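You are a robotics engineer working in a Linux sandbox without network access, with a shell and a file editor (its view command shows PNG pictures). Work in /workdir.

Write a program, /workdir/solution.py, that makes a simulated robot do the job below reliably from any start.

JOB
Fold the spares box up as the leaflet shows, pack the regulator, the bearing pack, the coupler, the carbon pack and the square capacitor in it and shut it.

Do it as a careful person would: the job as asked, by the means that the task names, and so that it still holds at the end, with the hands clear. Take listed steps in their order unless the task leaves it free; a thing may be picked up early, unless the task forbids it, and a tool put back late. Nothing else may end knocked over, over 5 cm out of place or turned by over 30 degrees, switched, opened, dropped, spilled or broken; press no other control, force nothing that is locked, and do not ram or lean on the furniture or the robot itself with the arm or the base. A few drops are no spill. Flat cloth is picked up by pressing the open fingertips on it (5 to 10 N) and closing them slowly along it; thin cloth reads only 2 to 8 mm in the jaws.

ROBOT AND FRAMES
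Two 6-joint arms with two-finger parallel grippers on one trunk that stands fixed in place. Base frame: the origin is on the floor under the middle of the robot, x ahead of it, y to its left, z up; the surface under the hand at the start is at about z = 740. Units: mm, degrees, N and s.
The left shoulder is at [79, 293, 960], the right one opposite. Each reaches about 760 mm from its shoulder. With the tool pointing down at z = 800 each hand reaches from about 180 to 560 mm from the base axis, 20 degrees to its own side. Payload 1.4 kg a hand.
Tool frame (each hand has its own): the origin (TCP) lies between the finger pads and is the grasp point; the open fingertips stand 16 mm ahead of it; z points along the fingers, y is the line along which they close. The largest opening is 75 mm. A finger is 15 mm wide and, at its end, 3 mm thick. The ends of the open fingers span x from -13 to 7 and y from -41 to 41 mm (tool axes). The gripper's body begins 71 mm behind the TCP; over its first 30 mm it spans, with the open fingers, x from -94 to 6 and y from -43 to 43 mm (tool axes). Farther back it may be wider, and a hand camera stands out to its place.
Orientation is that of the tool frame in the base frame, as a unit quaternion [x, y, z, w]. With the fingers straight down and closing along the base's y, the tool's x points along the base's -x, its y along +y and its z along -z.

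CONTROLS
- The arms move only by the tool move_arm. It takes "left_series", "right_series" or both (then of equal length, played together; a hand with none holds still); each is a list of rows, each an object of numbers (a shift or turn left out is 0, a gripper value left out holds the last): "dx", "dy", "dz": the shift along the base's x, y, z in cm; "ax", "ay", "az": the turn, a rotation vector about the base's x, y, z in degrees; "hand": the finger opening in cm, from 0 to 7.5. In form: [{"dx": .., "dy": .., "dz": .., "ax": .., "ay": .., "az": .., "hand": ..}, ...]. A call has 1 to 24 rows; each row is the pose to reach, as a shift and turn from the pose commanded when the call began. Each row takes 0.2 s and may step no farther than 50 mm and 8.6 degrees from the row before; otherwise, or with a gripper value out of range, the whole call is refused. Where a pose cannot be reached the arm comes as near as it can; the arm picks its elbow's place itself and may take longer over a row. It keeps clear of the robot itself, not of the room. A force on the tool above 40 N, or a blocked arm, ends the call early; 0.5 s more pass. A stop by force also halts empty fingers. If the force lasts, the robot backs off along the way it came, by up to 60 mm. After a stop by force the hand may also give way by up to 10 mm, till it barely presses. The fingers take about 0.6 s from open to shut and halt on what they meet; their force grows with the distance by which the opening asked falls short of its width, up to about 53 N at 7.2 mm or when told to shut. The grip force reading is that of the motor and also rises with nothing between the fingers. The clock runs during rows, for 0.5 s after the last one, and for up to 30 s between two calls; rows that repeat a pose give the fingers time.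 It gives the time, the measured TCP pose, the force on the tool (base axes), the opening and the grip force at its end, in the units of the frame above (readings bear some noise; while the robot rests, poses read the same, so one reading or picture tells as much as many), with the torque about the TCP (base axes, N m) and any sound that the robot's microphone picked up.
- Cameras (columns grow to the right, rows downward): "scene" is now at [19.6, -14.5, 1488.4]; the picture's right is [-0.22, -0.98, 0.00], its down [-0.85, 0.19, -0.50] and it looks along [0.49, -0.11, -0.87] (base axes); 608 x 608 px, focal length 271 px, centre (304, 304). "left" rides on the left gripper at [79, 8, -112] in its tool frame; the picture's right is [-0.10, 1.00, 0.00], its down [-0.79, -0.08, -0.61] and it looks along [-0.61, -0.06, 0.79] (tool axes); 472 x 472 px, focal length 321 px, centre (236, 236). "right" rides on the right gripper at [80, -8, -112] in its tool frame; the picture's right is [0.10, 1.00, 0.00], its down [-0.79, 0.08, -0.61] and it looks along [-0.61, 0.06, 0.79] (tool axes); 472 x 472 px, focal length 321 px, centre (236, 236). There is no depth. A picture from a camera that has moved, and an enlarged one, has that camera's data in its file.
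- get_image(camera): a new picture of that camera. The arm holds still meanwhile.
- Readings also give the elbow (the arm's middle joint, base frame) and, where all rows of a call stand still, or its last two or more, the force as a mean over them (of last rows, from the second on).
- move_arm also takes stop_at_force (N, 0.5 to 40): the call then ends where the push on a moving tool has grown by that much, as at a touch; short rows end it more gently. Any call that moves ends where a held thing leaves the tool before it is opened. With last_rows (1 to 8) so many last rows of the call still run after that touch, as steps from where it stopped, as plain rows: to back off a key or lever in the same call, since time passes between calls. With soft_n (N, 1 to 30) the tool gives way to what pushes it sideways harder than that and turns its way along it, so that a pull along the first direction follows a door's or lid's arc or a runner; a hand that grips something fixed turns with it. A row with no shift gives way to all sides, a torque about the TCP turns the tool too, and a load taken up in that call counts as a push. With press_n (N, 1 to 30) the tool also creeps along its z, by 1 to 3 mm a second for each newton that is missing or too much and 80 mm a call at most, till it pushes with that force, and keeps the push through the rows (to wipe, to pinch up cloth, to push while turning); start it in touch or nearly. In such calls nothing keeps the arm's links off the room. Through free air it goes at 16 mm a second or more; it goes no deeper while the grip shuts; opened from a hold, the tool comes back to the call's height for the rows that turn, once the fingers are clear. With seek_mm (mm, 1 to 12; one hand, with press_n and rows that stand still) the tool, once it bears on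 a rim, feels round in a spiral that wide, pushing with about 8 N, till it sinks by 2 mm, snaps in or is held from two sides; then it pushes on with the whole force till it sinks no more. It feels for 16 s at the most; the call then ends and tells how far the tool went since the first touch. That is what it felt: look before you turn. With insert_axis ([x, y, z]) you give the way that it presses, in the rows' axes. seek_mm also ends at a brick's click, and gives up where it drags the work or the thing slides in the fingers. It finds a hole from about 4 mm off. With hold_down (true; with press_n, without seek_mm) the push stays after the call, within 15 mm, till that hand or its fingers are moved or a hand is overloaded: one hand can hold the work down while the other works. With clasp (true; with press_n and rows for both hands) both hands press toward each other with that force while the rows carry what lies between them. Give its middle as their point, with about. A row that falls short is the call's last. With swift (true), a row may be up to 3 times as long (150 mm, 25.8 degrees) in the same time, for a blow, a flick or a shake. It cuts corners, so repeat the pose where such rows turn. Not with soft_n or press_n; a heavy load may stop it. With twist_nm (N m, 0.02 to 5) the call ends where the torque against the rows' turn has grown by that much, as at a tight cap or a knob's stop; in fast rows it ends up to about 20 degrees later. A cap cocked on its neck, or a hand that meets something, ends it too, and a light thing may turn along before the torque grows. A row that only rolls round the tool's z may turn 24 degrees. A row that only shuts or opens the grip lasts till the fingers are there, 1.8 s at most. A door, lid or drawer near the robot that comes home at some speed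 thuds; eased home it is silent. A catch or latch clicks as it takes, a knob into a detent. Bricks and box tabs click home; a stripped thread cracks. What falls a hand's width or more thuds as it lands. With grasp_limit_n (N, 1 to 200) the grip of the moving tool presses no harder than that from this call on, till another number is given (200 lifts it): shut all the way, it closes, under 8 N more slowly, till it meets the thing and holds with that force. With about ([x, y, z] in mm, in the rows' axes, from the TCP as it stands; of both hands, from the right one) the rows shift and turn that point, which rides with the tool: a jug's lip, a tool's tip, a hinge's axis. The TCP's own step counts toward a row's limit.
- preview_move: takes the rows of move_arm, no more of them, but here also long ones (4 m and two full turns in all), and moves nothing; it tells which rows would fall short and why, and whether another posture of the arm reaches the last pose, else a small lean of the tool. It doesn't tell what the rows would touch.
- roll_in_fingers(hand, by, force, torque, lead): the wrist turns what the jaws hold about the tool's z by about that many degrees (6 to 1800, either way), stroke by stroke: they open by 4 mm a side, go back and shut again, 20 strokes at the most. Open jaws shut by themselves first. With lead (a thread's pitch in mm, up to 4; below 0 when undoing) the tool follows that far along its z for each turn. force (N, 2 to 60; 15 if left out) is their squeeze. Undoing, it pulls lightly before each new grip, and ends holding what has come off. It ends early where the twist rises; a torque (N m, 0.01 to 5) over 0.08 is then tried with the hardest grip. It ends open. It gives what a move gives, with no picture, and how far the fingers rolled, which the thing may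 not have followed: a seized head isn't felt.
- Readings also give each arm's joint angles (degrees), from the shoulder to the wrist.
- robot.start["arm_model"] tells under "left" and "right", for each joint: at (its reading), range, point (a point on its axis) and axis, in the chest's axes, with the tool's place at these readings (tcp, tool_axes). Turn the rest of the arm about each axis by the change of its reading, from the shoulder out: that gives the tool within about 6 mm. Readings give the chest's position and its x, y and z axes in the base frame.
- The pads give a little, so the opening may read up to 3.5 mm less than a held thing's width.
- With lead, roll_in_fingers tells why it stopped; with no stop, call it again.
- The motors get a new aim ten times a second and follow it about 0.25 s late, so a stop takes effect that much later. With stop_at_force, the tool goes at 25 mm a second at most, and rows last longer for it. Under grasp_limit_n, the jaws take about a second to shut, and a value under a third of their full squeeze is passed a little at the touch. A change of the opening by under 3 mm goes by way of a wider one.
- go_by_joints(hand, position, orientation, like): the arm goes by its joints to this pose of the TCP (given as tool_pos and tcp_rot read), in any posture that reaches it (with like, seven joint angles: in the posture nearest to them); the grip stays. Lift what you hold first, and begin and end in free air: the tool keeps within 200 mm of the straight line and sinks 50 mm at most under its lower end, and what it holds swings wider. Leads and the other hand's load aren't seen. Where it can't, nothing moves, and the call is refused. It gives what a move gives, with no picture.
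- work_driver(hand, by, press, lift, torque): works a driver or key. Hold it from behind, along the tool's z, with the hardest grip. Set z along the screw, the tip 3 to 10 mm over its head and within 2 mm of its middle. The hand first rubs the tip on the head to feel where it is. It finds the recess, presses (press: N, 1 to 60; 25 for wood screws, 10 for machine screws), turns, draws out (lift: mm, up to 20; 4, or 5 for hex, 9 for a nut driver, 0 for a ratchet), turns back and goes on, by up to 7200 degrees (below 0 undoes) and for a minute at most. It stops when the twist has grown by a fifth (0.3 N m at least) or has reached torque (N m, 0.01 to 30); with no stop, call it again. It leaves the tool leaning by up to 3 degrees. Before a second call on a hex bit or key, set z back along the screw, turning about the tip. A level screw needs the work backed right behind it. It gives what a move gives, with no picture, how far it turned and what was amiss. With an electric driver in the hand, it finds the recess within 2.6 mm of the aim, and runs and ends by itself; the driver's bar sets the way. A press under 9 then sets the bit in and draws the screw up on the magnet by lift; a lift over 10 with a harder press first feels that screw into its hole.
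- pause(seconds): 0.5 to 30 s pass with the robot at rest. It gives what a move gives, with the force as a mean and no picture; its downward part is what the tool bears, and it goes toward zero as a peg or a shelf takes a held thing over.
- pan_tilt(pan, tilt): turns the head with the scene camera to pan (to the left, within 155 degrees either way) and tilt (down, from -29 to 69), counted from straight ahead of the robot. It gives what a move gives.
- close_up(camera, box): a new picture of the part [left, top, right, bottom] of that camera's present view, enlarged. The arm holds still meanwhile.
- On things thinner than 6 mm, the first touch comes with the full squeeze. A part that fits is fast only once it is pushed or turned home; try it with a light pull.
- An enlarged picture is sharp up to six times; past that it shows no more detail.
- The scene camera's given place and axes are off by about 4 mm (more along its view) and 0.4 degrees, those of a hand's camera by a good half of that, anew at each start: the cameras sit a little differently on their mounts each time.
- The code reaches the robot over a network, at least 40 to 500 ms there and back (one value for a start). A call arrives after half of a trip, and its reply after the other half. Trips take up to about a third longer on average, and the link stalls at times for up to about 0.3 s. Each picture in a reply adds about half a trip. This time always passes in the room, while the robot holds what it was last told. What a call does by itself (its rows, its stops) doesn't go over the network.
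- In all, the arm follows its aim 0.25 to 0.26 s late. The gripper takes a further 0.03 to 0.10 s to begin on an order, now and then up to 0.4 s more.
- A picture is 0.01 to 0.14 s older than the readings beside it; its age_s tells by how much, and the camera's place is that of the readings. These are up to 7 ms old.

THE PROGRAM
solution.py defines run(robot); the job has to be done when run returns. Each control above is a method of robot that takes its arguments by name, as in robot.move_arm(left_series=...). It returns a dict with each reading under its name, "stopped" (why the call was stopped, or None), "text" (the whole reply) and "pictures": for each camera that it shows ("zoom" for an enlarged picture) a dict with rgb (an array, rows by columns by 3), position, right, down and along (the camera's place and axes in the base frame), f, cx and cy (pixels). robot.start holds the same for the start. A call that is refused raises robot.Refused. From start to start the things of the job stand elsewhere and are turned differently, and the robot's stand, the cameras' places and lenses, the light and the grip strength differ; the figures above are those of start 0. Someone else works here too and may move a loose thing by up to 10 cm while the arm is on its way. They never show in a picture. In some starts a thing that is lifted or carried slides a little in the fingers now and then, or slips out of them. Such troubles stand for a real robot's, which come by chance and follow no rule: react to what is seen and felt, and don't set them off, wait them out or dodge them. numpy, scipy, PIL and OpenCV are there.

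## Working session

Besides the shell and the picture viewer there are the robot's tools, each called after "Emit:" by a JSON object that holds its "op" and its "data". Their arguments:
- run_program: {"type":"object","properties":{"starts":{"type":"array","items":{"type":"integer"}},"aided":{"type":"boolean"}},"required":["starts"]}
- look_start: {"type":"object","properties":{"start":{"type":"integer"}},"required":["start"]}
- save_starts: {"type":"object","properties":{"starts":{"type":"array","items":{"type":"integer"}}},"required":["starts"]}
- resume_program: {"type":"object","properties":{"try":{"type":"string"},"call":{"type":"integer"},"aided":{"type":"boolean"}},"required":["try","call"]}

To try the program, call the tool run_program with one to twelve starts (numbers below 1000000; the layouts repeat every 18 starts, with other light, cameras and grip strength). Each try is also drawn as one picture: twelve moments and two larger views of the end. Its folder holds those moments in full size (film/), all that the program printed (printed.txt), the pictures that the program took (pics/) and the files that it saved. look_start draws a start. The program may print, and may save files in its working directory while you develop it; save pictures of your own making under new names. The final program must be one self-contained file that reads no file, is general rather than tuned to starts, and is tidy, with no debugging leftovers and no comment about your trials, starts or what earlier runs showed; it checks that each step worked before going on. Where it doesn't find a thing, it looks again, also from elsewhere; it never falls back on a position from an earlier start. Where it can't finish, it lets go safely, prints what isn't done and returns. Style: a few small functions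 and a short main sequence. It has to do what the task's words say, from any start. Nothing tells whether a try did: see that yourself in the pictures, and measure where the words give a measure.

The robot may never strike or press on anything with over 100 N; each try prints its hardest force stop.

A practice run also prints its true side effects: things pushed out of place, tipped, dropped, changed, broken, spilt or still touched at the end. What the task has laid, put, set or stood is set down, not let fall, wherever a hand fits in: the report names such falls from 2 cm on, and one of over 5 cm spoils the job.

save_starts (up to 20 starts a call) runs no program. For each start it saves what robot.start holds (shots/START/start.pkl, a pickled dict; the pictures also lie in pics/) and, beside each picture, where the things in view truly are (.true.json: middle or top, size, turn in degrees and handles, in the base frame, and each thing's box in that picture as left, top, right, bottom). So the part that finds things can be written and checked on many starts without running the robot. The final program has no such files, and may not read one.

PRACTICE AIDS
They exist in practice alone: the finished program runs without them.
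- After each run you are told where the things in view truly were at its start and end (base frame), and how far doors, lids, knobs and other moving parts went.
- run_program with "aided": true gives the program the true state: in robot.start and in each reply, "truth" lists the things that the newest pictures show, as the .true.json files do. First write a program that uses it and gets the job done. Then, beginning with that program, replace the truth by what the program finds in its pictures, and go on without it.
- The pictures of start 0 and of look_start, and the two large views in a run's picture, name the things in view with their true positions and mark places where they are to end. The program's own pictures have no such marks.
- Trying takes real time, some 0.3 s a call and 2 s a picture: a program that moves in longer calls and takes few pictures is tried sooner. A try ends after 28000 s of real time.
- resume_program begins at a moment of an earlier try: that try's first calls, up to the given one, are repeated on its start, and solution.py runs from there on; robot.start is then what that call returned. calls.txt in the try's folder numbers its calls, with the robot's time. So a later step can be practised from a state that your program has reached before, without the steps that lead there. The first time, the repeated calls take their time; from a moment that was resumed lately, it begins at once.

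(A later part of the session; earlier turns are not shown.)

Emit:
{"op": "run_program", "data": {"starts": [22,24,25,26,27,28,29,31,32,33,34,35], "aided": true}}

```text
start 22: the program ran to its end; ended at 2911 s after 1202 calls; force stops 1, the hardest at 40 N; side effects: none; picture: runs/091_start22/film.png
truly, at the start (base frame, mm): spares box middle [413.0, -227.0, 742.0], turned 134.0 degrees; regulator middle [464.0, 94.0, 756.0], turned -163.0 degrees; spares box inside top [411.0, -228.0, 743.0], turned 134.0 degrees; bearing pack middle [489.0, -71.0, 752.0], turned 68.0 degrees; coupler middle [539.0, 154.0, 750.0], turned 140.0 degrees; carbon pack middle [628.0, -97.0, 750.0], turned 116.0 degrees; square capacitor middle [524.0, 46.0, 757.0], turned -17.0 degrees; spares box right side middle [333.0, -144.0, 741.0], turned to 0.0 degrees (shut 90.0, open 0.0); spares box right back ear middle [257.0, -217.0, 741.0], turned to 0.0 degrees (shut 90.0, open 0.0); spares box back wall middle [336.0, -300.0, 741.0], turned to 0.0 degrees (shut 90.0, open 0.0); spares box right front ear middle [410.0, -69.0, 742.0], turned to 0.0 degrees (shut 90.0, open 0.0); spares box front wall middle [489.0, -154.0, 741.0], turned to -0.0 degrees (shut 90.0, open 0.0); spares box wall top middle [509.0, -135.0, 741.0], turned to 0.0 degrees (shut 90.0, open 0.0); spares box right lid wing middle [189.0, -296.0, 741.0], turned to 0.0 degrees (shut 90.0, open 0.0); spares box lid middle [264.0, -370.0, 741.0], turned to 0.0 degrees (shut 90.0, open 0.0); spares box left side middle [493.0, -311.0, 742.0], turned to -0.0 degrees (shut 90.0, open 0.0)
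truly, at the end (base frame, mm): spares box middle [421.0, -234.0, 741.0], turned -27.0 degrees; regulator middle [388.0, -176.0, 759.0], turned -128.0 degrees; spares box inside top [422.0, -233.0, 743.0], turned -27.0 degrees; bearing pack middle [363.0, -243.0, 752.0], turned -26.0 degrees; coupler middle [421.0, -241.0, 753.0], turned -28.0 degrees; carbon pack middle [431.0, -299.0, 753.0], turned 150.0 degrees; square capacitor middle [487.0, -216.0, 760.0], turned -29.0 degrees; spares box lid flap middle [440.0, -197.0, 927.0], turned to 64.1 degrees (shut 90.0, open 0.0); spares box wall top middle [385.0, -304.0, 790.0], turned to 85.9 degrees (shut 90.0, open 0.0); yellow pole coil middle [66.0, -580.0, 755.0], turned -140.0 degrees; red pole coil middle [128.0, -643.0, 755.0], turned -144.0 degrees; spares box front wall middle [383.0, -307.0, 766.0], turned to 89.4 degrees (shut 90.0, open 0.0); spares box inner wall middle [387.0, -300.0, 766.0], turned to 93.3 degrees (shut 90.0, open 0.0); yellow pole coil middle [190.0, -705.0, 755.0], turned -135.0 degrees; spares box left lid wing middle [377.0, -135.0, 849.0], turned to 95.6 degrees (shut 90.0, open 0.0)
truly, parts that move: spares box right side turns from 90 (shut) to 0 (open) degrees: 0 at the start, 0 to 139 on the way, 89 at the end; spares box right back ear turns from 90 (shut) to 0 (open) degrees: 0 at the start, -9.4 to 158.3 on the way, 111.5 at the end; spares box back wall turns from 90 (shut) to 0 (open) degrees: 0 at the start, -1.7 to 90.5 on the way, 65.4 at the end; spares box right front ear turns from 90 (shut) to 0 (open) degrees: 0 at the start, -9.4 to 159.3 on the way, 89.6 at the end; spares box front wall turns from 90 (shut) to 0 (open) degrees: -0 at the start, -0.1 to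 91.2 on the way, 89.4 at the end; spares box wall top turns from 90 (shut) to 0 (open) degrees: 0 at the start, -0.2 to 105.9 on the way, 85.9 at the end; spares box right lid wing turns from 90 (shut) to 0 (open) degrees: 0 at the start, 0 to 163.3 on the way, 85.1 at the end; spares box lid turns from 90 (shut) to 0 (open) degrees: 0 at the start, -1.6 to 89.9 on the way, 55.8 at the end
END shut_lid cpu 464

start 24: the program ran to its end; ended at 2289 s after 959 calls; force stops 2, the hardest at 40 N; side effects: none; picture: runs/091_start24/film.png
truly, at the start (base frame, mm): spares box middle [312.0, -229.0, 741.0], turned 135.0 degrees; regulator middle [481.0, -77.0, 756.0], turned 26.0 degrees; spares box inside top [311.0, -230.0, 743.0], turned 135.0 degrees; bearing pack middle [446.0, 87.0, 749.0], turned 81.0 degrees; coupler middle [699.0, -25.0, 750.0], turned 36.0 degrees; carbon pack middle [523.0, 21.0, 750.0], turned 46.0 degrees; square capacitor middle [576.0, -109.0, 757.0], turned 165.0 degrees; spares box back wall middle [238.0, -304.0, 741.0], turned to -0.0 degrees (shut 90.0, open 0.0); spares box left side middle [394.0, -310.0, 741.0], turned to 0.0 degrees (shut 90.0, open 0.0); spares box front wall middle [386.0, -153.0, 741.0], turned to -0.0 degrees (shut 90.0, open 0.0); spares box right side middle [229.0, -148.0, 741.0], turned to 0.0 degrees (shut 90.0, open 0.0); spares box left back ear middle [320.0, -385.0, 741.0], turned to 0.0 degrees (shut 90.0, open 0.0); spares box right front ear middle [305.0, -71.0, 741.0], turned to -0.0 degrees (shut 90.0, open 0.0); spares box wall top middle [405.0, -134.0, 741.0], turned to -0.0 degrees (shut 90.0, open 0.0); spares box left front ear middle [469.0, -233.0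, 741.0], turned to -0.0 degrees (shut 90.0, open 0.0); spares box inner wall middle [424.0, -115.0, 741.0], turned to 0.0 degrees (shut 90.0, open 0.0)
truly, at the end (base frame, mm): spares box middle [418.0, -28.0, 741.0], turned 166.0 degrees; yellow pole coil middle [101.0, -616.0, 755.0], turned -140.0 degrees; spares box wall top middle [438.0, 48.0, 790.0], turned to 87.0 degrees (shut 90.0, open 0.0)
truly, parts that move: spares box back wall turns from 90 (shut) to 0 (open) degrees: -0 at the start, -1.7 to 90.5 on the way, 87.5 at the end; spares box left side turns from 90 (shut) to 0 (open) degrees: 0 at the start, 0 to 139.2 on the way, 89.6 at the end; spares box front wall turns from 90 (shut) to 0 (open) degrees: -0 at the start, -0.1 to 91.2 on the way, 89.4 at the end; spares box right side turns from 90 (shut) to 0 (open) degrees: 0 at the start, 0 to 140.3 on the way, 89.9 at the end; spares box left back ear turns from 90 (shut) to 0 (open) degrees: 0 at the start, -6.8 to 150.8 on the way, 89.4 at the end; spares box right front ear turns from 90 (shut) to 0 (open) degrees: -0 at the start, -12.1 to 155.9 on the way, 89.6 at the end; spares box wall top turns from 90 (shut) to 0 (open) degrees: -0 at the start, -0.1 to 115.7 on the way, 87 at the end; spares box left front ear turns from 90 (shut) to 0 (open) degrees: -0 at the start, -6.7 to 148 on the way, 89.6 at the end
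DONE cpu 249

start 25: the program ran to its end; ended at 2441 s after 1031 calls; force stops 1, the hardest at 40 N; side effects: none; picture: runs/091_start25/film.png
truly, at the start (base frame, mm): spares box middle [286.0, -194.0, 741.0], turned 116.0 degrees; regulator middle [587.0, -215.0, 756.0], turned 161.0 degrees; spares box inside top [285.0, -195.0, 743.0], turned 116.0 degrees; bearing pack middle [478.0, 105.0, 749.0], turned -82.0 degrees; coupler middle [533.0, 18.0, 750.0], turned -125.0 degrees; carbon pack middle [401.0, 28.0, 750.0], turned 179.0 degrees; square capacitor middle [338.0, 58.0, 757.0], turned 3.0 degrees; spares box right front ear middle [332.0, -43.0, 741.0], turned to -0.0 degrees (shut 90.0, open 0.0); spares box front wall middle [381.0, -147.0, 741.0], turned to -0.0 degrees (shut 90.0, open 0.0); spares box right side middle [235.0, -90.0, 741.0], turned to 0.0 degrees (shut 90.0, open 0.0); spares box back wall middle [191.0, -240.0, 741.0], turned to -0.0 degrees (shut 90.0, open 0.0); spares box wall top middle [406.0, -135.0, 741.0], turned to -0.0 degrees (shut 90.0, open 0.0); spares box left side middle [337.0, -298.0, 741.0], turned to 0.0 degrees (shut 90.0, open 0.0); spares box inner wall middle [430.0, -123.0, 741.0], turned to 0.0 degrees (shut 90.0, open 0.0); spares box left front ear middle [433.0, -250.0, 741.0], turned to -0.0 degrees (shut 90.0, open 0.0); spares box left back ear middle [242.0, -344.0, 741.0], turned to 0.0 degrees (shut 90.0, open 0.0)
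truly, at the end (base frame, mm): spares box middle [519.0, -117.0, 741.0], turned 26.0 degrees; leaflet middle [422.0, -475.0, 873.0], turned -140.0 degrees; red pole coil middle [93.0, -678.0, 755.0], turned -144.0 degrees
truly, parts that move: spares box right front ear turns from 90 (shut) to 0 (open) degrees: -0 at the start, -4 to 161.6 on the way, 89.6 at the end; spares box front wall turns from 90 (shut) to 0 (open) degrees: -0 at the start, -0.1 to 92.3 on the way, 89.4 at the end; spares box right side turns from 90 (shut) to 0 (open) degrees: 0 at the start, 0 to 136.5 on the way, 89.2 at the end; spares box back wall turns from 90 (shut) to 0 (open) degrees: -0 at the start, -1.5 to 90.5 on the way, 87.5 at the end; spares box wall top turns from 90 (shut) to 0 (open) degrees: -0 at the start, -0.1 to 109.9 on the way, 84.5 at the end; spares box left side turns from 90 (shut) to 0 (open) degrees: 0 at the start, 0 to 139.7 on the way, 89.7 at the end; spares box inner wall turns from 90 (shut) to 0 (open) degrees: 0 at the start, -0.1 to 110.6 on the way, 94.6 at the end; spares box left front ear turns from 90 (shut) to 0 (open) degrees: -0 at the start, -10.8 to 145.4 on the way, 89.6 at the end
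DONE cpu 325

start 26: the program ran to its end; ended at 2381 s after 1053 calls; force stops 2, the hardest at 40 N; side effects: none; picture: runs/091_start26/film.png
truly, at the start (base frame, mm): spares box middle [359.0, -240.0, 741.0], turned 143.0 degrees; regulator middle [460.0, 32.0, 756.0], turned -64.0 degrees; spares box inside top [358.0, -241.0, 743.0], turned 143.0 degrees; bearing pack middle [530.0, -60.0, 749.0], turned 123.0 degrees; coupler middle [645.0, -119.0, 750.0], turned -136.0 degrees; carbon pack middle [618.0, 67.0, 750.0], turned 40.0 degrees; square capacitor middle [667.0, -8.0, 757.0], turned 34.0 degrees; spares box right front ear middle [331.0, -85.0, 741.0], turned to -0.0 degrees (shut 90.0, open 0.0); spares box right side middle [266.0, -171.0, 741.0], turned to 0.0 degrees (shut 90.0, open 0.0); spares box right back ear middle [203.0, -255.0, 741.0], turned to 0.0 degrees (shut 90.0, open 0.0); spares box front wall middle [422.0, -155.0, 741.0], turned to -0.0 degrees (shut 90.0, open 0.0); spares box back wall middle [296.0, -325.0, 741.0], turned to -0.0 degrees (shut 90.0, open 0.0); spares box inner wall middle [455.0, -112.0, 741.0], turned to 0.0 degrees (shut 90.0, open 0.0); spares box wall top middle [438.0, -133.0, 741.0], turned to -0.0 degrees (shut 90.0, open 0.0); spares box left side middle [452.0, -309.0, 741.0], turned to 0.0 degrees (shut 90.0, open 0.0); spares box right lid wing middle [149.0, -345.0, 741.0], turned to 0.0 degrees (shut 90.0, open 0.0)
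truly, at the end (base frame, mm): spares box middle [481.0, -62.0, 741.0], turned 26.0 degrees; spares box inside top [480.0, -60.0, 743.0], turned 26.0 degrees; yellow pole coil middle [172.0, -616.0, 755.0], turned -140.0 degrees; red pole coil middle [234.0, -678.0, 755.0], turned -144.0 degrees; blue pole coil middle [117.0, -671.0, 755.0], turned -129.0 degrees; leaflet middle [551.0, -479.0, 873.0], turned -130.0 degrees
truly, parts that move: spares box right front ear turns from 90 (shut) to 0 (open) degrees: -0 at the start, -11.5 to 166.7 on the way, 89.6 at the end; spares box right side turns from 90 (shut) to 0 (open) degrees: 0 at the start, 0 to 140.1 on the way, 88.8 at the end; spares box right back ear turns from 90 (shut) to 0 (open) degrees: 0 at the start, -11.5 to 157.3 on the way, 89.5 at the end; spares box front wall turns from 90 (shut) to 0 (open) degrees: -0 at the start, -0.1 to 91 on the way, 89.4 at the end; spares box back wall turns from 90 (shut) to 0 (open) degrees: -0 at the start, -1.7 to 90.5 on the way, 89.2 at the end; spares box inner wall turns from 90 (shut) to 0 (open) degrees: 0 at the start, -0.1 to 108.8 on the way, 96.2 at the end; spares box wall top turns from 90 (shut) to 0 (open) degrees: -0 at the start, -0.1 to 108.6 on the way, 82.9 at the end; spares box left side turns from 90 (shut) to 0 (open) degrees: 0 at the start, 0 to 136 on the way, 89.5 at the end
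DONE cpu 224

start 27: the program ran to its end; ended at 2568 s after 1066 calls; force stops 1, the hardest at 40 N; side effects: none; picture: runs/091_start27/film.png
truly, at the start (base frame, mm): spares box middle [270.0, -163.0, 741.0], turned 172.0 degrees; regulator middle [673.0, -111.0, 756.0], turned -20.0 degrees; spares box inside top [269.0, -165.0, 743.0], turned 172.0 degrees; bearing pack middle [558.0, -21.0, 749.0], turned 1.0 degrees; coupler middle [499.0, -57.0, 750.0], turned 131.0 degrees; carbon pack middle [686.0, 62.0, 750.0], turned -29.0 degrees; spares box left side middle [384.0, -180.0, 741.0], turned to 0.0 degrees (shut 90.0, open 0.0); spares box left front ear middle [399.0, -74.0, 741.0], turned to -0.0 degrees (shut 90.0, open 0.0); spares box left back ear middle [369.0, -284.0, 741.0], turned to 0.0 degrees (shut 90.0, open 0.0); spares box front wall middle [285.0, -59.0, 741.0], turned to -0.0 degrees (shut 90.0, open 0.0); spares box back wall middle [254.0, -268.0, 741.0], turned to -0.0 degrees (shut 90.0, open 0.0); spares box wall top middle [289.0, -31.0, 741.0], turned to -0.0 degrees (shut 90.0, open 0.0); spares box inner wall middle [293.0, -5.0, 741.0], turned to 0.0 degrees (shut 90.0, open 0.0); spares box right front ear middle [171.0, -40.0, 741.0], turned to -0.0 degrees (shut 90.0, open 0.0); spares box right side middle [155.0, -147.0, 741.0], turned to 0.0 degrees (shut 90.0, open 0.0); leaflet middle [541.0, -368.0, 873.0], turned -129.0 degrees
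truly, at the end (base frame, mm): spares box middle [475.0, 43.0, 741.0], turned 162.0 degrees; spares box inside top [474.0, 41.0, 743.0], turned 162.0 degrees; yellow pole coil middle [101.0, -545.0, 755.0], turned -140.0 degrees; red pole coil middle [164.0, -607.0, 755.0], turned -144.0 degrees; spares box right front ear middle [439.0, 137.0, 766.0], turned to 89.6 degrees (shut 90.0, open 0.0); yellow pole coil middle [226.0, -669.0, 755.0], turned -135.0 degrees; blue pole coil middle [46.0, -600.0, 755.0], turned -129.0 degrees; spares box right side middle [387.0, 71.0, 766.0], turned to 89.7 degrees (shut 90.0, open 0.0); red pole coil middle [108.0, -662.0, 755.0], turned -127.0 degrees; spares box right lid wing middle [391.0, 65.0, 768.0], turned to 93.1 degrees (shut 90.0, open 0.0); spares box wall top middle [499.0, 118.0, 790.0], turned to 83.7 degrees (shut 90.0, open 0.0); leaflet middle [541.0, -368.0, 873.0], turned -129.0 degrees; spares box front wall middle [500.0, 121.0, 766.0], turned to 89.4 degrees (shut 90.0, open 0.0)
truly, parts that move: spares box left side turns from 90 (shut) to 0 (open) degrees: 0 at the start, 0 to 144.4 on the way, 90.1 at the end; spares box left front ear turns from 90 (shut) to 0 (open) degrees: -0 at the start, -18.2 to 156.8 on the way, 89.6 at the end; spares box left back ear turns from 90 (shut) to 0 (open) degrees: 0 at the start, -18.6 to 158.4 on the way, 89.4 at the end; spares box front wall turns from 90 (shut) to 0 (open) degrees: -0 at the start, -0.1 to 90.6 on the way, 89.4 at the end; spares box back wall turns from 90 (shut) to 0 (open) degrees: -0 at the start, -1.7 to 90.5 on the way, 87.6 at the end; spares box wall top turns from 90 (shut) to 0 (open) degrees: -0 at the start, -0.1 to 108.4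 on the way, 83.7 at the end; spares box inner wall turns from 90 (shut) to 0 (open) degrees: 0 at the start, 0 to 110.9 on the way, 95.4 at the end; spares box right front ear turns from 90 (shut) to 0 (open) degrees: -0 at the start, -35.5 to 167.3 on the way, 89.6 at the end
DONE cpu 1313

start 28: the program ran to its end; ended at 2123 s after 958 calls; force stops 0; side effects: none; picture: runs/091_start28/film.png
truly, at the start (base frame, mm): spares box middle [331.0, -257.0, 741.0], turned 150.0 degrees; regulator middle [460.0, 14.0, 756.0], turned -109.0 degrees; spares box inside top [330.0, -259.0, 743.0], turned 150.0 degrees; bearing pack middle [515.0, 163.0, 749.0], turned 37.0 degrees; coupler middle [527.0, 77.0, 750.0], turned -37.0 degrees; carbon pack middle [543.0, -181.0, 750.0], turned 49.0 degrees; square capacitor middle [296.0, -30.0, 757.0], turned -84.0 degrees; spares box right side middle [231.0, -199.0, 741.0], turned to 0.0 degrees (shut 90.0, open 0.0); spares box right front ear middle [286.0, -106.0, 741.0], turned to -0.0 degrees (shut 90.0, open 0.0); spares box front wall middle [385.0, -166.0, 741.0], turned to -0.0 degrees (shut 90.0, open 0.0); spares box wall top middle [398.0, -142.0, 741.0], turned to -0.0 degrees (shut 90.0, open 0.0); spares box inner wall middle [412.0, -119.0, 741.0], turned to 0.0 degrees (shut 90.0, open 0.0); spares box right back ear middle [179.0, -290.0, 741.0], turned to 0.0 degrees (shut 90.0, open 0.0); spares box back wall middle [278.0, -349.0, 741.0], turned to -0.0 degrees (shut 90.0, open 0.0); spares box left side middle [431.0, -315.0, 741.0], turned to 0.0 degrees (shut 90.0, open 0.0); spares box left front ear middle [485.0, -223.0, 741.0], turned to -0.0 degrees (shut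 90.0, open 0.0)
truly, at the end (base frame, mm): spares box middle [436.0, -138.0, 741.0], turned 16.0 degrees; yellow pole coil middle [66.0, -580.0, 755.0], turned -140.0 degrees; red pole coil middle [128.0, -643.0, 755.0], turned -144.0 degrees; yellow pole coil middle [191.0, -705.0, 755.0], turned -135.0 degrees
truly, parts that move: spares box right side turns from 90 (shut) to 0 (open) degrees: 0 at the start, 0 to 144.4 on the way, 89 at the end; spares box right front ear turns from 90 (shut) to 0 (open) degrees: -0 at the start, -23 to 154.1 on the way, 89.6 at the end; spares box front wall turns from 90 (shut) to 0 (open) degrees: -0 at the start, -0.1 to 90.7 on the way, 89.5 at the end; spares box wall top turns from 90 (shut) to 0 (open) degrees: -0 at the start, -0.1 to 98.5 on the way, 81.8 at the end; spares box inner wall turns from 90 (shut) to 0 (open) degrees: 0 at the start, -0.1 to 110.3 on the way, 97.3 at the end; spares box right back ear turns from 90 (shut) to 0 (open) degrees: 0 at the start, -22.9 to 161.8 on the way, 89.5 at the end; spares box back wall turns from 90 (shut) to 0 (open) degrees: -0 at the start, -1.5 to 90.5 on the way, 88.7 at the end; spares box left side turns from 90 (shut) to 0 (open) degrees: 0 at the start, 0 to 139.3 on the way, 90.1 at the end
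DONE cpu 219

start 29: the program ran to its end; ended at 3086 s after 1223 calls; force stops 0; side effects: none; picture: runs/091_start29/film.png
truly, at the start (base frame, mm): spares box middle [426.0, -128.0, 741.0], turned 157.0 degrees; regulator middle [594.0, -36.0, 758.0], turned -60.0 degrees; spares box inside top [426.0, -130.0, 743.0], turned 157.0 degrees; bearing pack middle [527.0, 163.0, 749.0], turned 126.0 degrees; coupler middle [687.0, 18.0, 750.0], turned -49.0 degrees; carbon pack middle [639.0, -129.0, 750.0], turned 124.0 degrees; square capacitor middle [619.0, 102.0, 757.0], turned -25.0 degrees; spares box back wall middle [385.0, -226.0, 741.0], turned to -0.0 degrees (shut 90.0, open 0.0); spares box right back ear middle [279.0, -180.0, 741.0], turned to 0.0 degrees (shut 90.0, open 0.0); spares box right side middle [320.0, -83.0, 741.0], turned to -0.0 degrees (shut 90.0, open 0.0); spares box right front ear middle [362.0, 16.0, 741.0], turned to -0.0 degrees (shut 90.0, open 0.0); spares box lid middle [346.0, -318.0, 741.0], turned to 0.0 degrees (shut 90.0, open 0.0); spares box right lid wing middle [248.0, -280.0, 741.0], turned to 0.0 degrees (shut 90.0, open 0.0); spares box left back ear middle [492.0, -270.0, 741.0], turned to 0.0 degrees (shut 90.0, open 0.0); spares box left side middle [533.0, -173.0, 741.0], turned to -0.0 degrees (shut 90.0, open 0.0); spares box front wall middle [468.0, -31.0, 741.0], turned to -0.0 degrees (shut 90.0, open 0.0)
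truly, at the end (base frame, mm): spares box middle [431.0, -273.0, 741.0], turned -2.0 degrees; regulator middle [388.0, -250.0, 759.0], turned -91.0 degrees; spares box inside top [431.0, -271.0, 743.0], turned -2.0 degrees; bearing pack middle [379.0, -314.0, 752.0], turned 87.0 degrees; coupler middle [430.0, -280.0, 753.0], turned -150.0 degrees; carbon pack middle [465.0, -330.0, 753.0], turned 175.0 degrees; spares box lid flap middle [433.0, -205.0, 933.0], turned to 67.1 degrees (shut 90.0, open 0.0); yellow pole coil middle [137.0, -580.0, 755.0], turned -140.0 degrees; spares box left lid wing middle [349.0, -188.0, 853.0], turned to 98.1 degrees (shut 90.0, open 0.0); spares box wall top middle [427.0, -351.0, 790.0], turned to 87.7 degrees (shut 90.0, open 0.0); red pole coil middle [199.0, -643.0, 755.0], turned -144.0 degrees; spares box left side middle [339.0, -269.0, 766.0], turned to 89.2 degrees (shut 90.0, open 0.0); spares box front wall middle [427.0, -355.0, 766.0], turned to 89.4 degrees (shut 90.0, open 0.0); spares box inner wall middle [428.0, -347.0, 766.0], turned to 91.5 degrees (shut 90.0, open 0.0); blue pole coil middle [81.0, -635.0, 755.0], turned -129.0 degrees; red pole coil middle [144.0, -698.0, 755.0], turned -127.0 degrees
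truly, parts that move: spares box back wall turns from 90 (shut) to 0 (open) degrees: -0 at the start, -1.9 to 90.5 on the way, 49.1 at the end; spares box right back ear turns from 90 (shut) to 0 (open) degrees: 0 at the start, -11.3 to 154.4 on the way, 86.4 at the end; spares box right side turns from 90 (shut) to 0 (open) degrees: -0 at the start, -0 to 140.1 on the way, 89.1 at the end; spares box right front ear turns from 90 (shut) to 0 (open) degrees: -0 at the start, -11.3 to 161.1 on the way, 89.6 at the end; spares box lid turns from 90 (shut) to 0 (open) degrees: 0 at the start, -2.1 to 88.6 on the way, 50.7 at the end; spares box right lid wing turns from 90 (shut) to 0 (open) degrees: 0 at the start, 0 to 163.9 on the way, 93 at the end; spares box left back ear turns from 90 (shut) to 0 (open) degrees: 0 at the start, -10.9 to 152.8 on the way, 86.3 at the end; spares box left side turns from 90 (shut) to 0 (open) degrees: -0 at the start, -0 to 141.2 on the way, 89.2 at the end
END shut_lid cpu 659

start 31: the program ran to its end; ended at 2007 s after 887 calls; force stops 2, the hardest at 40 N; side effects: none; picture: runs/091_start31/film.png
truly, at the start (base frame, mm): spares box middle [360.0, -249.0, 741.0], turned 106.0 degrees; regulator middle [484.0, 112.0, 756.0], turned -60.0 degrees; spares box inside top [359.0, -250.0, 743.0], turned 106.0 degrees; bearing pack middle [667.0, -133.0, 749.0], turned -138.0 degrees; coupler middle [689.0, -18.0, 750.0], turned -136.0 degrees; carbon pack middle [454.0, 15.0, 750.0], turned -94.0 degrees; square capacitor middle [616.0, -204.0, 757.0], turned 68.0 degrees; spares box back wall middle [259.0, -278.0, 741.0], turned to -0.0 degrees (shut 90.0, open 0.0); spares box right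 side middle [329.0, -138.0, 741.0], turned to 0.0 degrees (shut 90.0, open 0.0); spares box right back ear middle [228.0, -167.0, 741.0], turned to 0.0 degrees (shut 90.0, open 0.0); spares box front wall middle [462.0, -221.0, 741.0], turned to -0.0 degrees (shut 90.0, open 0.0); spares box left side middle [392.0, -361.0, 741.0], turned to 0.0 degrees (shut 90.0, open 0.0); spares box left back ear middle [290.0, -389.0, 741.0], turned to 0.0 degrees (shut 90.0, open 0.0); spares box right front ear middle [433.0, -109.0, 741.0], turned to -0.0 degrees (shut 90.0, open 0.0); spares box wall top middle [489.0, -213.0, 741.0], turned to -0.0 degrees (shut 90.0, open 0.0); spares box lid middle [162.0, -305.0, 741.0], turned to 0.0 degrees (shut 90.0, open 0.0)
truly, at the end (base frame, mm): spares box middle [379.0, -62.0, 741.0], turned 176.0 degrees; spares box inside top [379.0, -64.0, 743.0], turned 176.0 degrees; yellow pole coil middle [101.0, -616.0, 755.0], turned -140.0 degrees; red pole coil middle [164.0, -678.0, 755.0], turned -144.0 degrees
truly, parts that move: spares box back wall turns from 90 (shut) to 0 (open) degrees: -0 at the start, -1.5 to 90.5 on the way, 88.3 at the end; spares box right side turns from 90 (shut) to 0 (open) degrees: 0 at the start, 0 to 143.5 on the way, 90.6 at the end; spares box right back ear turns from 90 (shut) to 0 (open) degrees: 0 at the start, -20.6 to 159.9 on the way, 89.5 at the end; spares box front wall turns from 90 (shut) to 0 (open) degrees: -0 at the start, -0 to 90.8 on the way, 89.4 at the end; spares box left side turns from 90 (shut) to 0 (open) degrees: 0 at the start, 0 to 136.3 on the way, 89.6 at the end; spares box left back ear turns from 90 (shut) to 0 (open) degrees: 0 at the start, -3.7 to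 154.6 on the way, 89.5 at the end; spares box right front ear turns from 90 (shut) to 0 (open) degrees: -0 at the start, -20.6 to 154.2 on the way, 89.6 at the end; spares box wall top turns from 90 (shut) to 0 (open) degrees: -0 at the start, -0.2 to 111.5 on the way, 82.6 at the end
DONE cpu 262

start 32: the program ran to its end; ended at 582 s after 368 calls; force stops 0; side effects: none; picture: runs/091_start32/film.png
truly, at the start (base frame, mm): spares box middle [300.0, -248.0, 741.0], turned 145.0 degrees; regulator middle [441.0, 86.0, 756.0], turned 101.0 degrees; spares box inside top [299.0, -250.0, 743.0], turned 145.0 degrees; bearing pack middle [506.0, 18.0, 749.0], turned -5.0 degrees; coupler middle [531.0, 113.0, 750.0], turned -92.0 degrees; carbon pack middle [675.0, -10.0, 750.0], turned 106.0 degrees; square capacitor middle [539.0, -152.0, 757.0], turned 40.0 degrees; spares box right front ear middle [268.0, -94.0, 741.0], turned to -0.0 degrees (shut 90.0, open 0.0); spares box front wall middle [361.0, -162.0, 741.0], turned to -0.0 degrees (shut 90.0, open 0.0); spares box right side middle [205.0, -181.0, 741.0], turned to 0.0 degrees (shut 90.0, open 0.0); spares box wall top middle [377.0, -139.0, 741.0], turned to -0.0 degrees (shut 90.0, open 0.0); spares box inner wall middle [392.0, -117.0, 741.0], turned to 0.0 degrees (shut 90.0, open 0.0); spares box back wall middle [239.0, -334.0, 741.0], turned to -0.0 degrees (shut 90.0, open 0.0); spares box left side middle [394.0, -315.0, 741.0], turned to 0.0 degrees (shut 90.0, open 0.0); spares box left front ear middle [456.0, -227.0, 741.0], turned to -0.0 degrees (shut 90.0, open 0.0); spares box left back ear middle [333.0, -401.0, 741.0], turned to 0.0 degrees (shut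 90.0, open 0.0)
truly, at the end (base frame, mm): spares box middle [300.0, -248.0, 741.0], turned 145.0 degrees; regulator middle [441.0, 86.0, 756.0], turned 101.0 degrees; spares box inside top [299.0, -250.0, 743.0], turned 145.0 degrees; bearing pack middle [590.0, 54.0, 749.0], turned -36.0 degrees; coupler middle [531.0, 113.0, 750.0], turned -92.0 degrees; carbon pack middle [675.0, -10.0, 750.0], turned 106.0 degrees; square capacitor middle [539.0, -152.0, 757.0], turned 40.0 degrees; spares box lid middle [181.0, -417.0, 741.0], turned to 0.0 degrees (shut 90.0, open 0.0); spares box left lid wing middle [265.0, -480.0, 741.0], turned to 0.0 degrees (shut 90.0, open 0.0); spares box lid flap middle [125.0, -495.0, 741.0], turned to 0.0 degrees (shut 90.0, open 0.0); spares box back wall middle [239.0, -334.0, 741.0], turned to -0.0 degrees (shut 90.0, open 0.0); spares box left back ear middle [333.0, -401.0, 741.0], turned to 0.0 degrees (shut 90.0, open 0.0); yellow pole coil middle [101.0, -616.0, 755.0], turned -140.0 degrees; spares box left side middle [394.0, -315.0, 741.0], turned to 0.0 degrees (shut 90.0, open 0.0); red pole coil middle [164.0, -678.0, 755.0], turned -144.0 degrees; spares box right side middle [205.0, -181.0, 741.0], turned to 0.0 degrees (shut 90.0, open 0.0)
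truly, parts that move: spares box right front ear turns from 90 (shut) to 0 (open) degrees: -0 at the start, -0 to -0 on the way, -0 at the end; spares box front wall turns from 90 (shut) to 0 (open) degrees: -0 at the start, -0 to -0 on the way, -0 at the end; spares box right side turns from 90 (shut) to 0 (open) degrees: 0 at the start, 0 to 0 on the way, 0 at the end; spares box wall top turns from 90 (shut) to 0 (open) degrees: -0 at the start, -0 to -0 on the way, -0 at the end; spares box inner wall turns from 90 (shut) to 0 (open) degrees: 0 at the start, 0 to 0 on the way, 0 at the end; spares box back wall turns from 90 (shut) to 0 (open) degrees: -0 at the start, -0 to -0 on the way, -0 at the end; spares box left side turns from 90 (shut) to 0 (open) degrees: 0 at the start, 0 to 0 on the way, 0 at the end; spares box left front ear turns from 90 (shut) to 0 (open) degrees: -0 at the start, -0 to -0 on the way, -0 at the end
END clear_table cpu 65

start 33: the program ran to its end; ended at 3521 s after 1527 calls; force stops 1, the hardest at 40 N; side effects: none; picture: runs/091_start33/film.png
truly, at the start (base frame, mm): spares box middle [415.0, -277.0, 741.0], turned 136.0 degrees; regulator middle [663.0, 3.0, 756.0], turned -107.0 degrees; spares box inside top [414.0, -279.0, 743.0], turned 136.0 degrees; bearing pack middle [489.0, -28.0, 749.0], turned -41.0 degrees; coupler middle [594.0, -128.0, 750.0], turned -36.0 degrees; carbon pack middle [523.0, 70.0, 750.0], turned 176.0 degrees; square capacitor middle [723.0, -107.0, 757.0], turned -56.0 degrees; spares box back wall middle [342.0, -354.0, 741.0], turned to -0.0 degrees (shut 90.0, open 0.0); spares box right side middle [331.0, -198.0, 741.0], turned to 0.0 degrees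 (shut 90.0, open 0.0); spares box right back ear middle [259.0, -274.0, 741.0], turned to 0.0 degrees (shut 90.0, open 0.0); spares box front wall middle [488.0, -201.0, 741.0], turned to -0.0 degrees (shut 90.0, open 0.0); spares box left side middle [499.0, -357.0, 741.0], turned to 0.0 degrees (shut 90.0, open 0.0); spares box wall top middle [507.0, -181.0, 741.0], turned to -0.0 degrees (shut 90.0, open 0.0); spares box right front ear middle [405.0, -120.0, 741.0], turned to -0.0 degrees (shut 90.0, open 0.0); spares box left back ear middle [426.0, -433.0, 741.0], turned to 0.0 degrees (shut 90.0, open 0.0); spares box inner wall middle [525.0, -161.0, 741.0], turned to 0.0 degrees (shut 90.0, open 0.0)
truly, at the end (base frame, mm): spares box middle [494.0, -184.0, 741.0], turned -2.0 degrees; regulator middle [440.0, -159.0, 759.0], turned 173.0 degrees; spares box inside top [494.0, -182.0, 743.0], turned -2.0 degrees; bearing pack middle [445.0, -223.0, 752.0], turned -91.0 degrees; coupler middle [482.0, -194.0, 753.0], turned -34.0 degrees; carbon pack middle [534.0, -232.0, 753.0], turned 85.0 degrees; square capacitor middle [549.0, -153.0, 760.0], turned -4.0 degrees; yellow pole coil middle [137.0, -580.0, 755.0], turned -140.0 degrees; red pole coil middle [199.0, -643.0, 755.0], turned -144.0 degrees; blue pole coil middle [81.0, -635.0, 755.0], turned -129.0 degrees; red pole coil middle [144.0, -698.0, 755.0], turned -127.0 degrees; yellow pole coil middle [261.0, -705.0, 755.0], turned -135.0 degrees
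truly, parts that move: spares box back wall turns from 90 (shut) to 0 (open) degrees: -0 at the start, -1.6 to 90.5 on the way, 65.9 at the end; spares box right side turns from 90 (shut) to 0 (open) degrees: 0 at the start, 0 to 142.9 on the way, 89 at the end; spares box right back ear turns from 90 (shut) to 0 (open) degrees: 0 at the start, -18.9 to 151.3 on the way, 85.3 at the end; spares box front wall turns from 90 (shut) to 0 (open) degrees: -0 at the start, -0.1 to 90.6 on the way, 89.4 at the end; spares box left side turns from 90 (shut) to 0 (open) degrees: 0 at the start, 0 to 138.2 on the way, 90.5 at the end; spares box wall top turns from 90 (shut) to 0 (open) degrees: -0 at the start, -0.1 to 105.9 on the way, 85.9 at the end; spares box right front ear turns from 90 (shut) to 0 (open) degrees: -0 at the start, -18.9 to 155 on the way, 89.6 at the end; spares box left back ear turns from 90 (shut) to 0 (open) degrees: 0 at the start, -5.5 to 156.5 on the way, 122.4 at the end
END shut_lid cpu 658

start 34: the program ran to its end; ended at 2055 s after 876 calls; force stops 0; side effects: none; picture: runs/091_start34/film.png
truly, at the start (base frame, mm): spares box middle [369.0, -113.0, 741.0], turned 104.0 degrees; regulator middle [482.0, 88.0, 756.0], turned 113.0 degrees; spares box inside top [367.0, -113.0, 743.0], turned 104.0 degrees; bearing pack middle [609.0, 59.0, 749.0], turned 83.0 degrees; coupler middle [648.0, -115.0, 750.0], turned 22.0 degrees; carbon pack middle [581.0, 200.0, 750.0], turned 9.0 degrees; square capacitor middle [693.0, 4.0, 757.0], turned 114.0 degrees; spares box back wall middle [266.0, -139.0, 741.0], turned to -0.0 degrees (shut 90.0, open 0.0); spares box left back ear middle [295.0, -250.0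, 741.0], turned to 0.0 degrees (shut 90.0, open 0.0); spares box right back ear middle [238.0, -27.0, 741.0], turned to 0.0 degrees (shut 90.0, open 0.0); spares box left side middle [397.0, -225.0, 741.0], turned to 0.0 degrees (shut 90.0, open 0.0); spares box lid middle [169.0, -163.0, 741.0], turned to 0.0 degrees (shut 90.0, open 0.0); spares box right side middle [340.0, -1.0, 741.0], turned to 0.0 degrees (shut 90.0, open 0.0); spares box left lid wing middle [191.0, -266.0, 741.0], turned to 0.0 degrees (shut 90.0, open 0.0); spares box front wall middle [471.0, -87.0, 741.0], turned to -0.0 degrees (shut 90.0, open 0.0); spares box right lid wing middle [140.0, -62.0, 741.0], turned to 0.0 degrees (shut 90.0, open 0.0)
truly, at the end (base frame, mm): spares box middle [393.0, -92.0, 741.0], turned 6.0 degrees; spares box inside top [393.0, -90.0, 743.0], turned 6.0 degrees; yellow pole coil middle [172.0, -545.0, 755.0], turned -140.0 degrees; red pole coil middle [234.0, -607.0, 755.0], turned -144.0 degrees; blue pole coil middle [117.0, -600.0, 755.0], turned -129.0 degrees; red pole coil middle [179.0, -662.0, 755.0], turned -127.0 degrees; yellow pole coil middle [297.0, -669.0, 755.0], turned -135.0 degrees
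truly, parts that move: spares box back wall turns from 90 (shut) to 0 (open) degrees: -0 at the start, -1.7 to 90.5 on the way, 89.2 at the end; spares box left back ear turns from 90 (shut) to 0 (open) degrees: 0 at the start, -6.6 to 150.3 on the way, 89.5 at the end; spares box right back ear turns from 90 (shut) to 0 (open) degrees: 0 at the start, -9.7 to 152.6 on the way, 90 at the end; spares box left side turns from 90 (shut) to 0 (open) degrees: 0 at the start, 0 to 137.7 on the way, 89.5 at the end; spares box lid turns from 90 (shut) to 0 (open) degrees: 0 at the start, -2.4 to 93.2 on the way, 93.2 at the end; spares box right side turns from 90 (shut) to 0 (open) degrees: 0 at the start, 0 to 140.3 on the way, 89.2 at the end; spares box left lid wing turns from 90 (shut) to 0 (open) degrees: 0 at the start, 0 to 164.7 on the way, 98 at the end; spares box front wall turns from 90 (shut) to 0 (open) degrees: -0 at the start, -0.1 to 91.3 on the way, 89.4 at the end
DONE cpu 202

start 35: the program ran to its end; ended at 2439 s after 1138 calls; force stops 0; side effects: none; picture: runs/091_start35/film.png
truly, at the start (base frame, mm): spares box middle [384.0, -181.0, 741.0], turned 141.0 degrees; regulator middle [672.0, 33.0, 756.0], turned -40.0 degrees; spares box inside top [383.0, -182.0, 743.0], turned 141.0 degrees; bearing pack middle [467.0, 43.0, 749.0], turned 160.0 degrees; coupler middle [583.0, -45.0, 750.0], turned 137.0 degrees; carbon pack middle [682.0, -113.0, 750.0], turned -57.0 degrees; square capacitor middle [349.0, 13.0, 757.0], turned -161.0 degrees; spares box right side middle [294.0, -108.0, 741.0], turned to 0.0 degrees (shut 90.0, open 0.0); spares box back wall middle [317.0, -263.0, 741.0], turned to -0.0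 degrees (shut 90.0, open 0.0); spares box front wall middle [451.0, -99.0, 741.0], turned to -0.0 degrees (shut 90.0, open 0.0); spares box right back ear middle [228.0, -189.0, 741.0], turned to 0.0 degrees (shut 90.0, open 0.0); spares box right front ear middle [363.0, -25.0, 741.0], turned to -0.0 degrees (shut 90.0, open 0.0); spares box wall top middle [468.0, -78.0, 741.0], turned to -0.0 degrees (shut 90.0, open 0.0); spares box left side middle [473.0, -254.0, 741.0], turned to 0.0 degrees (shut 90.0, open 0.0); spares box inner wall middle [485.0, -57.0, 741.0], turned to 0.0 degrees (shut 90.0, open 0.0); spares box left back ear middle [406.0, -335.0, 741.0], turned to 0.0 degrees (shut 90.0, open 0.0)
truly, at the end (base frame, mm): spares box middle [448.0, -25.0, 741.0], turned 174.0 degrees; yellow pole coil middle [101.0, -616.0, 755.0], turned -140.0 degrees; spares box right front ear middle [393.0, 59.0, 766.0], turned to 89.6 degrees (shut 90.0, open 0.0)
truly, parts that move: spares box right side turns from 90 (shut) to 0 (open) degrees: 0 at the start, 0 to 141.4 on the way, 89.5 at the end; spares box back wall turns from 90 (shut) to 0 (open) degrees: -0 at the start, -1.6 to 90.5 on the way, 87.3 at the end; spares box front wall turns from 90 (shut) to 0 (open) degrees: -0 at the start, -0.1 to 91.3 on the way, 89.4 at the end; spares box right back ear turns from 90 (shut) to 0 (open) degrees: 0 at the start, -14.3 to 160.8 on the way, 89.4 at the end; spares box right front ear turns from 90 (shut) to 0 (open) degrees: -0 at the start, -14.4 to 156 on the way, 89.6 at the end; spares box wall top turns from 90 (shut) to 0 (open) degrees: -0 at the start, -0.1 to 114.3 on the way, 84.3 at the end; spares box left side turns from 90 (shut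) to 0 (open) degrees: 0 at the start, 0 to 136.8 on the way, 91.4 at the end; spares box inner wall turns from 90 (shut) to 0 (open) degrees: 0 at the start, 0 to 109.9 on the way, 94.8 at the end
DONE cpu 241
```

```bash
cd /workdir; python3 tools/sum.py 091
```

```text
## 091_start22  42clear:bp , 56clear:sc , 69clear:r , 83raise:rs 16,32,61,78,82, 185raise:ls 5,20,21,40,76,81, 319push:lbe 86, 337push:rfe 88, 352push:lfe 83>, 379push:rbe 89>>, 410bow:fw 26>, 429snap:wt 61>, 469raise:fw 38, 497roll:wt 80F~,82~cc, 588bow:bw 28>, 609grab:lf 44, 633grab:llw 44>, 668grab:rlw 44>, 702squee:lf 73>, 734squee:rlw 88,98, 775squee:llw 89,97>, 824pack:r >U,>, 852pack:bp >, 869pack:c >, 886pack:cp >U,>, 907pack:sc >>~, 925shut:l 45~,45W~,61>>!A!~,54W~,52~,50>>!A!~,49>>~,56>W~,56>>>W!A!~, END shut_lid FINAL bw:65 fw:89 iw:93 lbe:110 lfe:90 llw:96 ls:90 l:56 lf:64 rbe:112 rfe:90 rlw:85 rs:89 wt:86 
## 091_start24  41clear:r , 55clear:sc , 69clear:cp , 83clear:bp , 96raise:ls 24,34F,43,82, 180raise:rs 20>,38,43,72,83, 299push:rfe 87, 316push:lbe 84, 332push:lfe 84>~, 358push:rbe 86>>, 391bow:fw 23>, 412snap:wt 68>, 457raise:fw 44, 487roll:wt 86cc, 539bow:bw 27>~, 562grab:lf 45, 586grab:llw 44>, 623grab:rlw 44>>, 670squee:lf 73>>~, 709squee:rlw 89>~,98, 759squee:llw 92>, 789pack:r >, 807pack:bp >U,>, 828pack:c >,>~, 859pack:cp >, 876pack:sc >>, 894shut:l 38F~,94>~, FINAL bw:88 fw:89 iw:92 lbe:89 lfe:90 llw:92 ls:90 l:94 lf:86 rbe:89 rfe:90 rlw:97 rs:90 wt:87 
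## 091_start25  41clear:cp , 61clear:sc , 76clear:c , 90clear:bp , 103raise:ls 18,28F,51,74,83, 212raise:rs 16>,38,62,81, 310push:lfe 82>, 337push:rfe 90, 355push:lbe 85, 369push:rbe , 369clear:c , 383clear:cp , 397clear:sc >>>>, 440bow:fw , 440clear:bp , 457clear:c >>, 480snap:wt 63>, 518raise:fw 45, 551roll:wt 84cc, 606bow:bw 26>, 625grab:lf 44, 651grab:llw 1, 651clear:bp , 665clear:c >>>, 706grab:rlw 44>, 746squee:lf 72>~,74~, 800squee:rlw 88,95, 842squee:llw 74,92>, 892pack:r >, 908pack:bp >, 925pack:c >, 943pack:cp >, 960pack:sc >>, 978shut:l 95>>~, FINAL bw:88 fw:89 iw:95 lbe:89 lfe:90 llw:92 ls:90 l:95 lf:85 rbe:90 rfe:90 rlw:95 rs:89 wt:84 
## 091_start26  43clear:bp , 56clear:r , 70raise:rs 14,23,33,54,80,81, 192raise:ls 13,25,41,66,79,80, 317push:lbe 86, 331push:lfe 87, 346push:rfe 93>, 369push:rbe 88>>, 402bow:fw 24>, 423snap:wt 63>, 464raise:fw 44, 495roll:wt 80F~,82F~cc, 594bow:bw 27>, 615grab:lf 45, 639grab:llw 44>, 675grab:rlw 44>, 711squee:lf 72>>, 750squee:rlw 65>,89,97, 826squee:llw 70>,93,98>, 911pack:r >, 928pack:bp >, 944pack:c >, 960pack:cp >, 976pack:sc >,>>, 1010shut:l 93>~, FINAL bw:89 fw:89 iw:96 lbe:90 lfe:90 llw:98 ls:90 l:93 lf:87 rbe:90 rfe:90 rlw:97 rs:89 wt:83 
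## 091_start27  41clear:c , 55clear:bp , 68raise:ls 24,50,80,86>, 169raise:rs 21>,32F,54,80,88~, 285push:rfe 94~, 300push:lbe 89~, 316push:lfe 89>~, 340push:rbe -13, 340clear:bp , 353clear:c ~, 369clear:cp , 383clear:sc M,,>>~, 436bow:fw 27, 449snap:wt 63>>, 498raise:fw 21,48~, 556roll:wt 83cc, 612bow:bw 27>, 637grab:lf 44, 663grab:llw 44>>, 705grab:rlw 44>, 742squee:lf 78>~, 770squee:rlw 94>~, 799squee:llw 90,99>, 847pack:r >,>, 877pack:bp >,>~, 910pack:c >, 927pack:cp >M,>,>, 966pack:sc >>, 982shut:l 87>~,85W~,95~, FINAL bw:88 fw:89 iw:95 lbe:89 lfe:90 llw:98 ls:90 l:95 lf:85 rbe:89 rfe:90 rlw:93 rs:90 wt:84 
## 091_start28  41clear:cp , 54clear:sc , 67clear:r , 80clear:c , 95raise:ls 8,25,25,31,55,71,83, 256raise:rs 16>,28,55,80,86, 372push:rfe 86>, 395push:lbe 87>, 419push:lfe 88, 436push:rbe 91>>, 468bow:fw 25>, 489snap:wt 56>, 526raise:fw 41, 557roll:wt 82cc, 603bow:bw 17>>>, 640grab:lf 44, 665grab:llw 44>, 702grab:rlw 44>, 737squee:lf 75>, 767squee:rlw 93, 790squee:llw 95>, 818pack:r >, 834pack:bp >, 850pack:c >, 866pack:cp >,>, 897pack:sc >>, 914shut:l 94>~, FINAL bw:89 fw:90 iw:97 lbe:90 lfe:90 llw:95 ls:90 l:94 lf:86 rbe:90 rfe:90 rlw:93 rs:89 wt:82 
## 091_start29  42clear:r , 58clear:cp , 72raise:rs 22,42,73,82, 164raise:ls 18>,37,37,44,61,84, 299push:lbe 85, 313push:rfe 91>, 337push:lfe 87, 354push:rbe 86>>~, 388bow:fw 26>, 409snap:wt 65>, 450raise:fw 47, 477roll:wt 83cc, 529bow:bw 28>, 552grab:lf 44, 579grab:llw 44>>, 622grab:rlw 44>>, 664squee:lf 68>>, 702squee:rlw 80>,98, 754squee:llw 71>,98>, 819pack:r >, 836pack:bp >, 854pack:c >,>, 885pack:cp >, 902pack:sc >>, 919shut:l 60~,53~,52>>!A!~,53~,54>W~,54>>W!A!~,52>~,52>>>W~,51>>!A!~, END shut_lid FINAL bw:49 fw:89 iw:92 lbe:86 lfe:90 llw:98 ls:89 l:51 lf:67 rbe:86 rfe:90 rlw:93 rs:89 wt:88 
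## 091_start31  42clear:sc , 56clear:cp , 70clear:r , 85raise:ls 20,40,57,81, 167raise:rs 23,24F,45,76,80,85, 282push:lfe 85>, 307push:lbe 86>, 331push:rfe 86>, 354push:rbe 89>, 377bow:fw 28>, 398snap:wt 65, 426raise:fw 44, 455roll:wt 81Fcc, 507bow:bw 26, 522grab:lf 44, 546grab:rlw 44>, 585grab:llw 44>, 618squee:lf 74>, 646squee:rlw 90>,99, 700squee:llw 72,96>, 754pack:r >, 772pack:bp >, 789pack:c >,>, 821pack:cp >, 837pack:sc >>, 855shut:l 94~, FINAL bw:88 fw:89 iw:96 lbe:90 lfe:90 llw:95 ls:90 l:94 lf:86 rbe:90 rfe:90 rlw:98 rs:91 wt:83 
## 091_start32  42clear:bp M,M,U,M,M,>U!A!,U,M,M,M,M,>M!A!,M,M,M,M,M,, 259clear:r M,M,M,M,M,>M!A!, END clear_table FINAL bw:-0 fw:-0 iw:0 lbe:0 lfe:-0 llw:0 ls:0 l:0 lf:0 rbe:0 rfe:-0 rlw:0 rs:0 wt:-0 
## 091_start33  41clear:c , 57clear:bp , 70clear:cp , 84raise:rs 19,33,58,81,85, 186raise:ls >,24,33,55,82, 301push:lfe 87>, 325push:lbe 87, 339push:rfe 86>, 362push:rbe 84>>, 398bow:fw 25>, 421snap:wt 61>, 457raise:fw 39, 484roll:wt 84cc, 537bow:bw 27>>>, 575grab:lf 44, 598grab:llw 44>>, 642grab:rlw 44>>, 684squee:lf 75>, 717squee:rlw 90,98, 760squee:llw 53,89,96>, 833pack:r >M,>M,>M,>M,>M,>>M!A!,>M,>M,>J,>M,>M,>>M!A!,>M,>M,>~,>, 1141pack:bp >, 1157pack:c >, 1173pack:cp >, 1190pack:sc >,>U,>>, 1229shut:l 53>~,54F~,54>>W!A!~,54~,54~,53>>>>!A!~,53>~,62>W~,62>>W!A!~, END shut_lid FINAL bw:66 fw:89 iw:93 lbe:122 lfe:90 llw:96 ls:90 l:61 lf:64 rbe:85 rfe:90 rlw:97 rs:89 wt:86 
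## 091_start34  42clear:r , 55raise:ls 22,34,63,81, 140raise:rs 22,38,64,83, 230push:rfe 87, 247push:lbe 84>, 271push:lfe 87, 289push:rbe 86>>, 323bow:fw 26>, 342snap:wt 63>, 382raise:fw 41, 411roll:wt 84cc, 462bow:bw 28>, 484grab:lf 45, 508grab:llw 45>>, 552grab:rlw 44>>, 594squee:lf 76>, 624squee:rlw 44~,70,96, 686squee:llw 93,99>, 736pack:r >, 752pack:bp >, 768pack:c >, 784pack:cp >, 802pack:sc >,>>, 834shut:l 93>~, FINAL bw:89 fw:89 iw:94 lbe:90 lfe:90 llw:98 ls:90 l:93 lf:87 rbe:90 rfe:90 rlw:96 rs:89 wt:85 
## 091_start35  42clear:sc , 56clear:bp , 70clear:c , 84raise:rs 22,48,70,84, 170raise:ls 26,35,40,40,40,40,40,43,81, 357push:lbe 87, 371push:lfe 84>>, 407push:rfe 87>, 430push:rbe 90>~, 453bow:fw 29>, 474snap:wt 67>, 512raise:fw 43, 542roll:wt 83cc, 598bow:bw 25, 613grab:lf 42, 638grab:rlw 44>, 671grab:llw 44>, 705squee:lf 77, 728squee:rlw 86>,97, 780squee:llw 55,94, 825pack:r >M,>M,>M,>M,>M,>>M!A!,>M,>M,>,>, 973pack:bp >,>, 1006pack:c >, 1023pack:cp >,>, 1055pack:sc >J,>>, 1086shut:l 92>>~, FINAL bw:87 fw:89 iw:95 lbe:90 lfe:90 llw:94 ls:91 l:92 lf:88 rbe:89 rfe:90 rlw:97 rs:90 wt:84 
```

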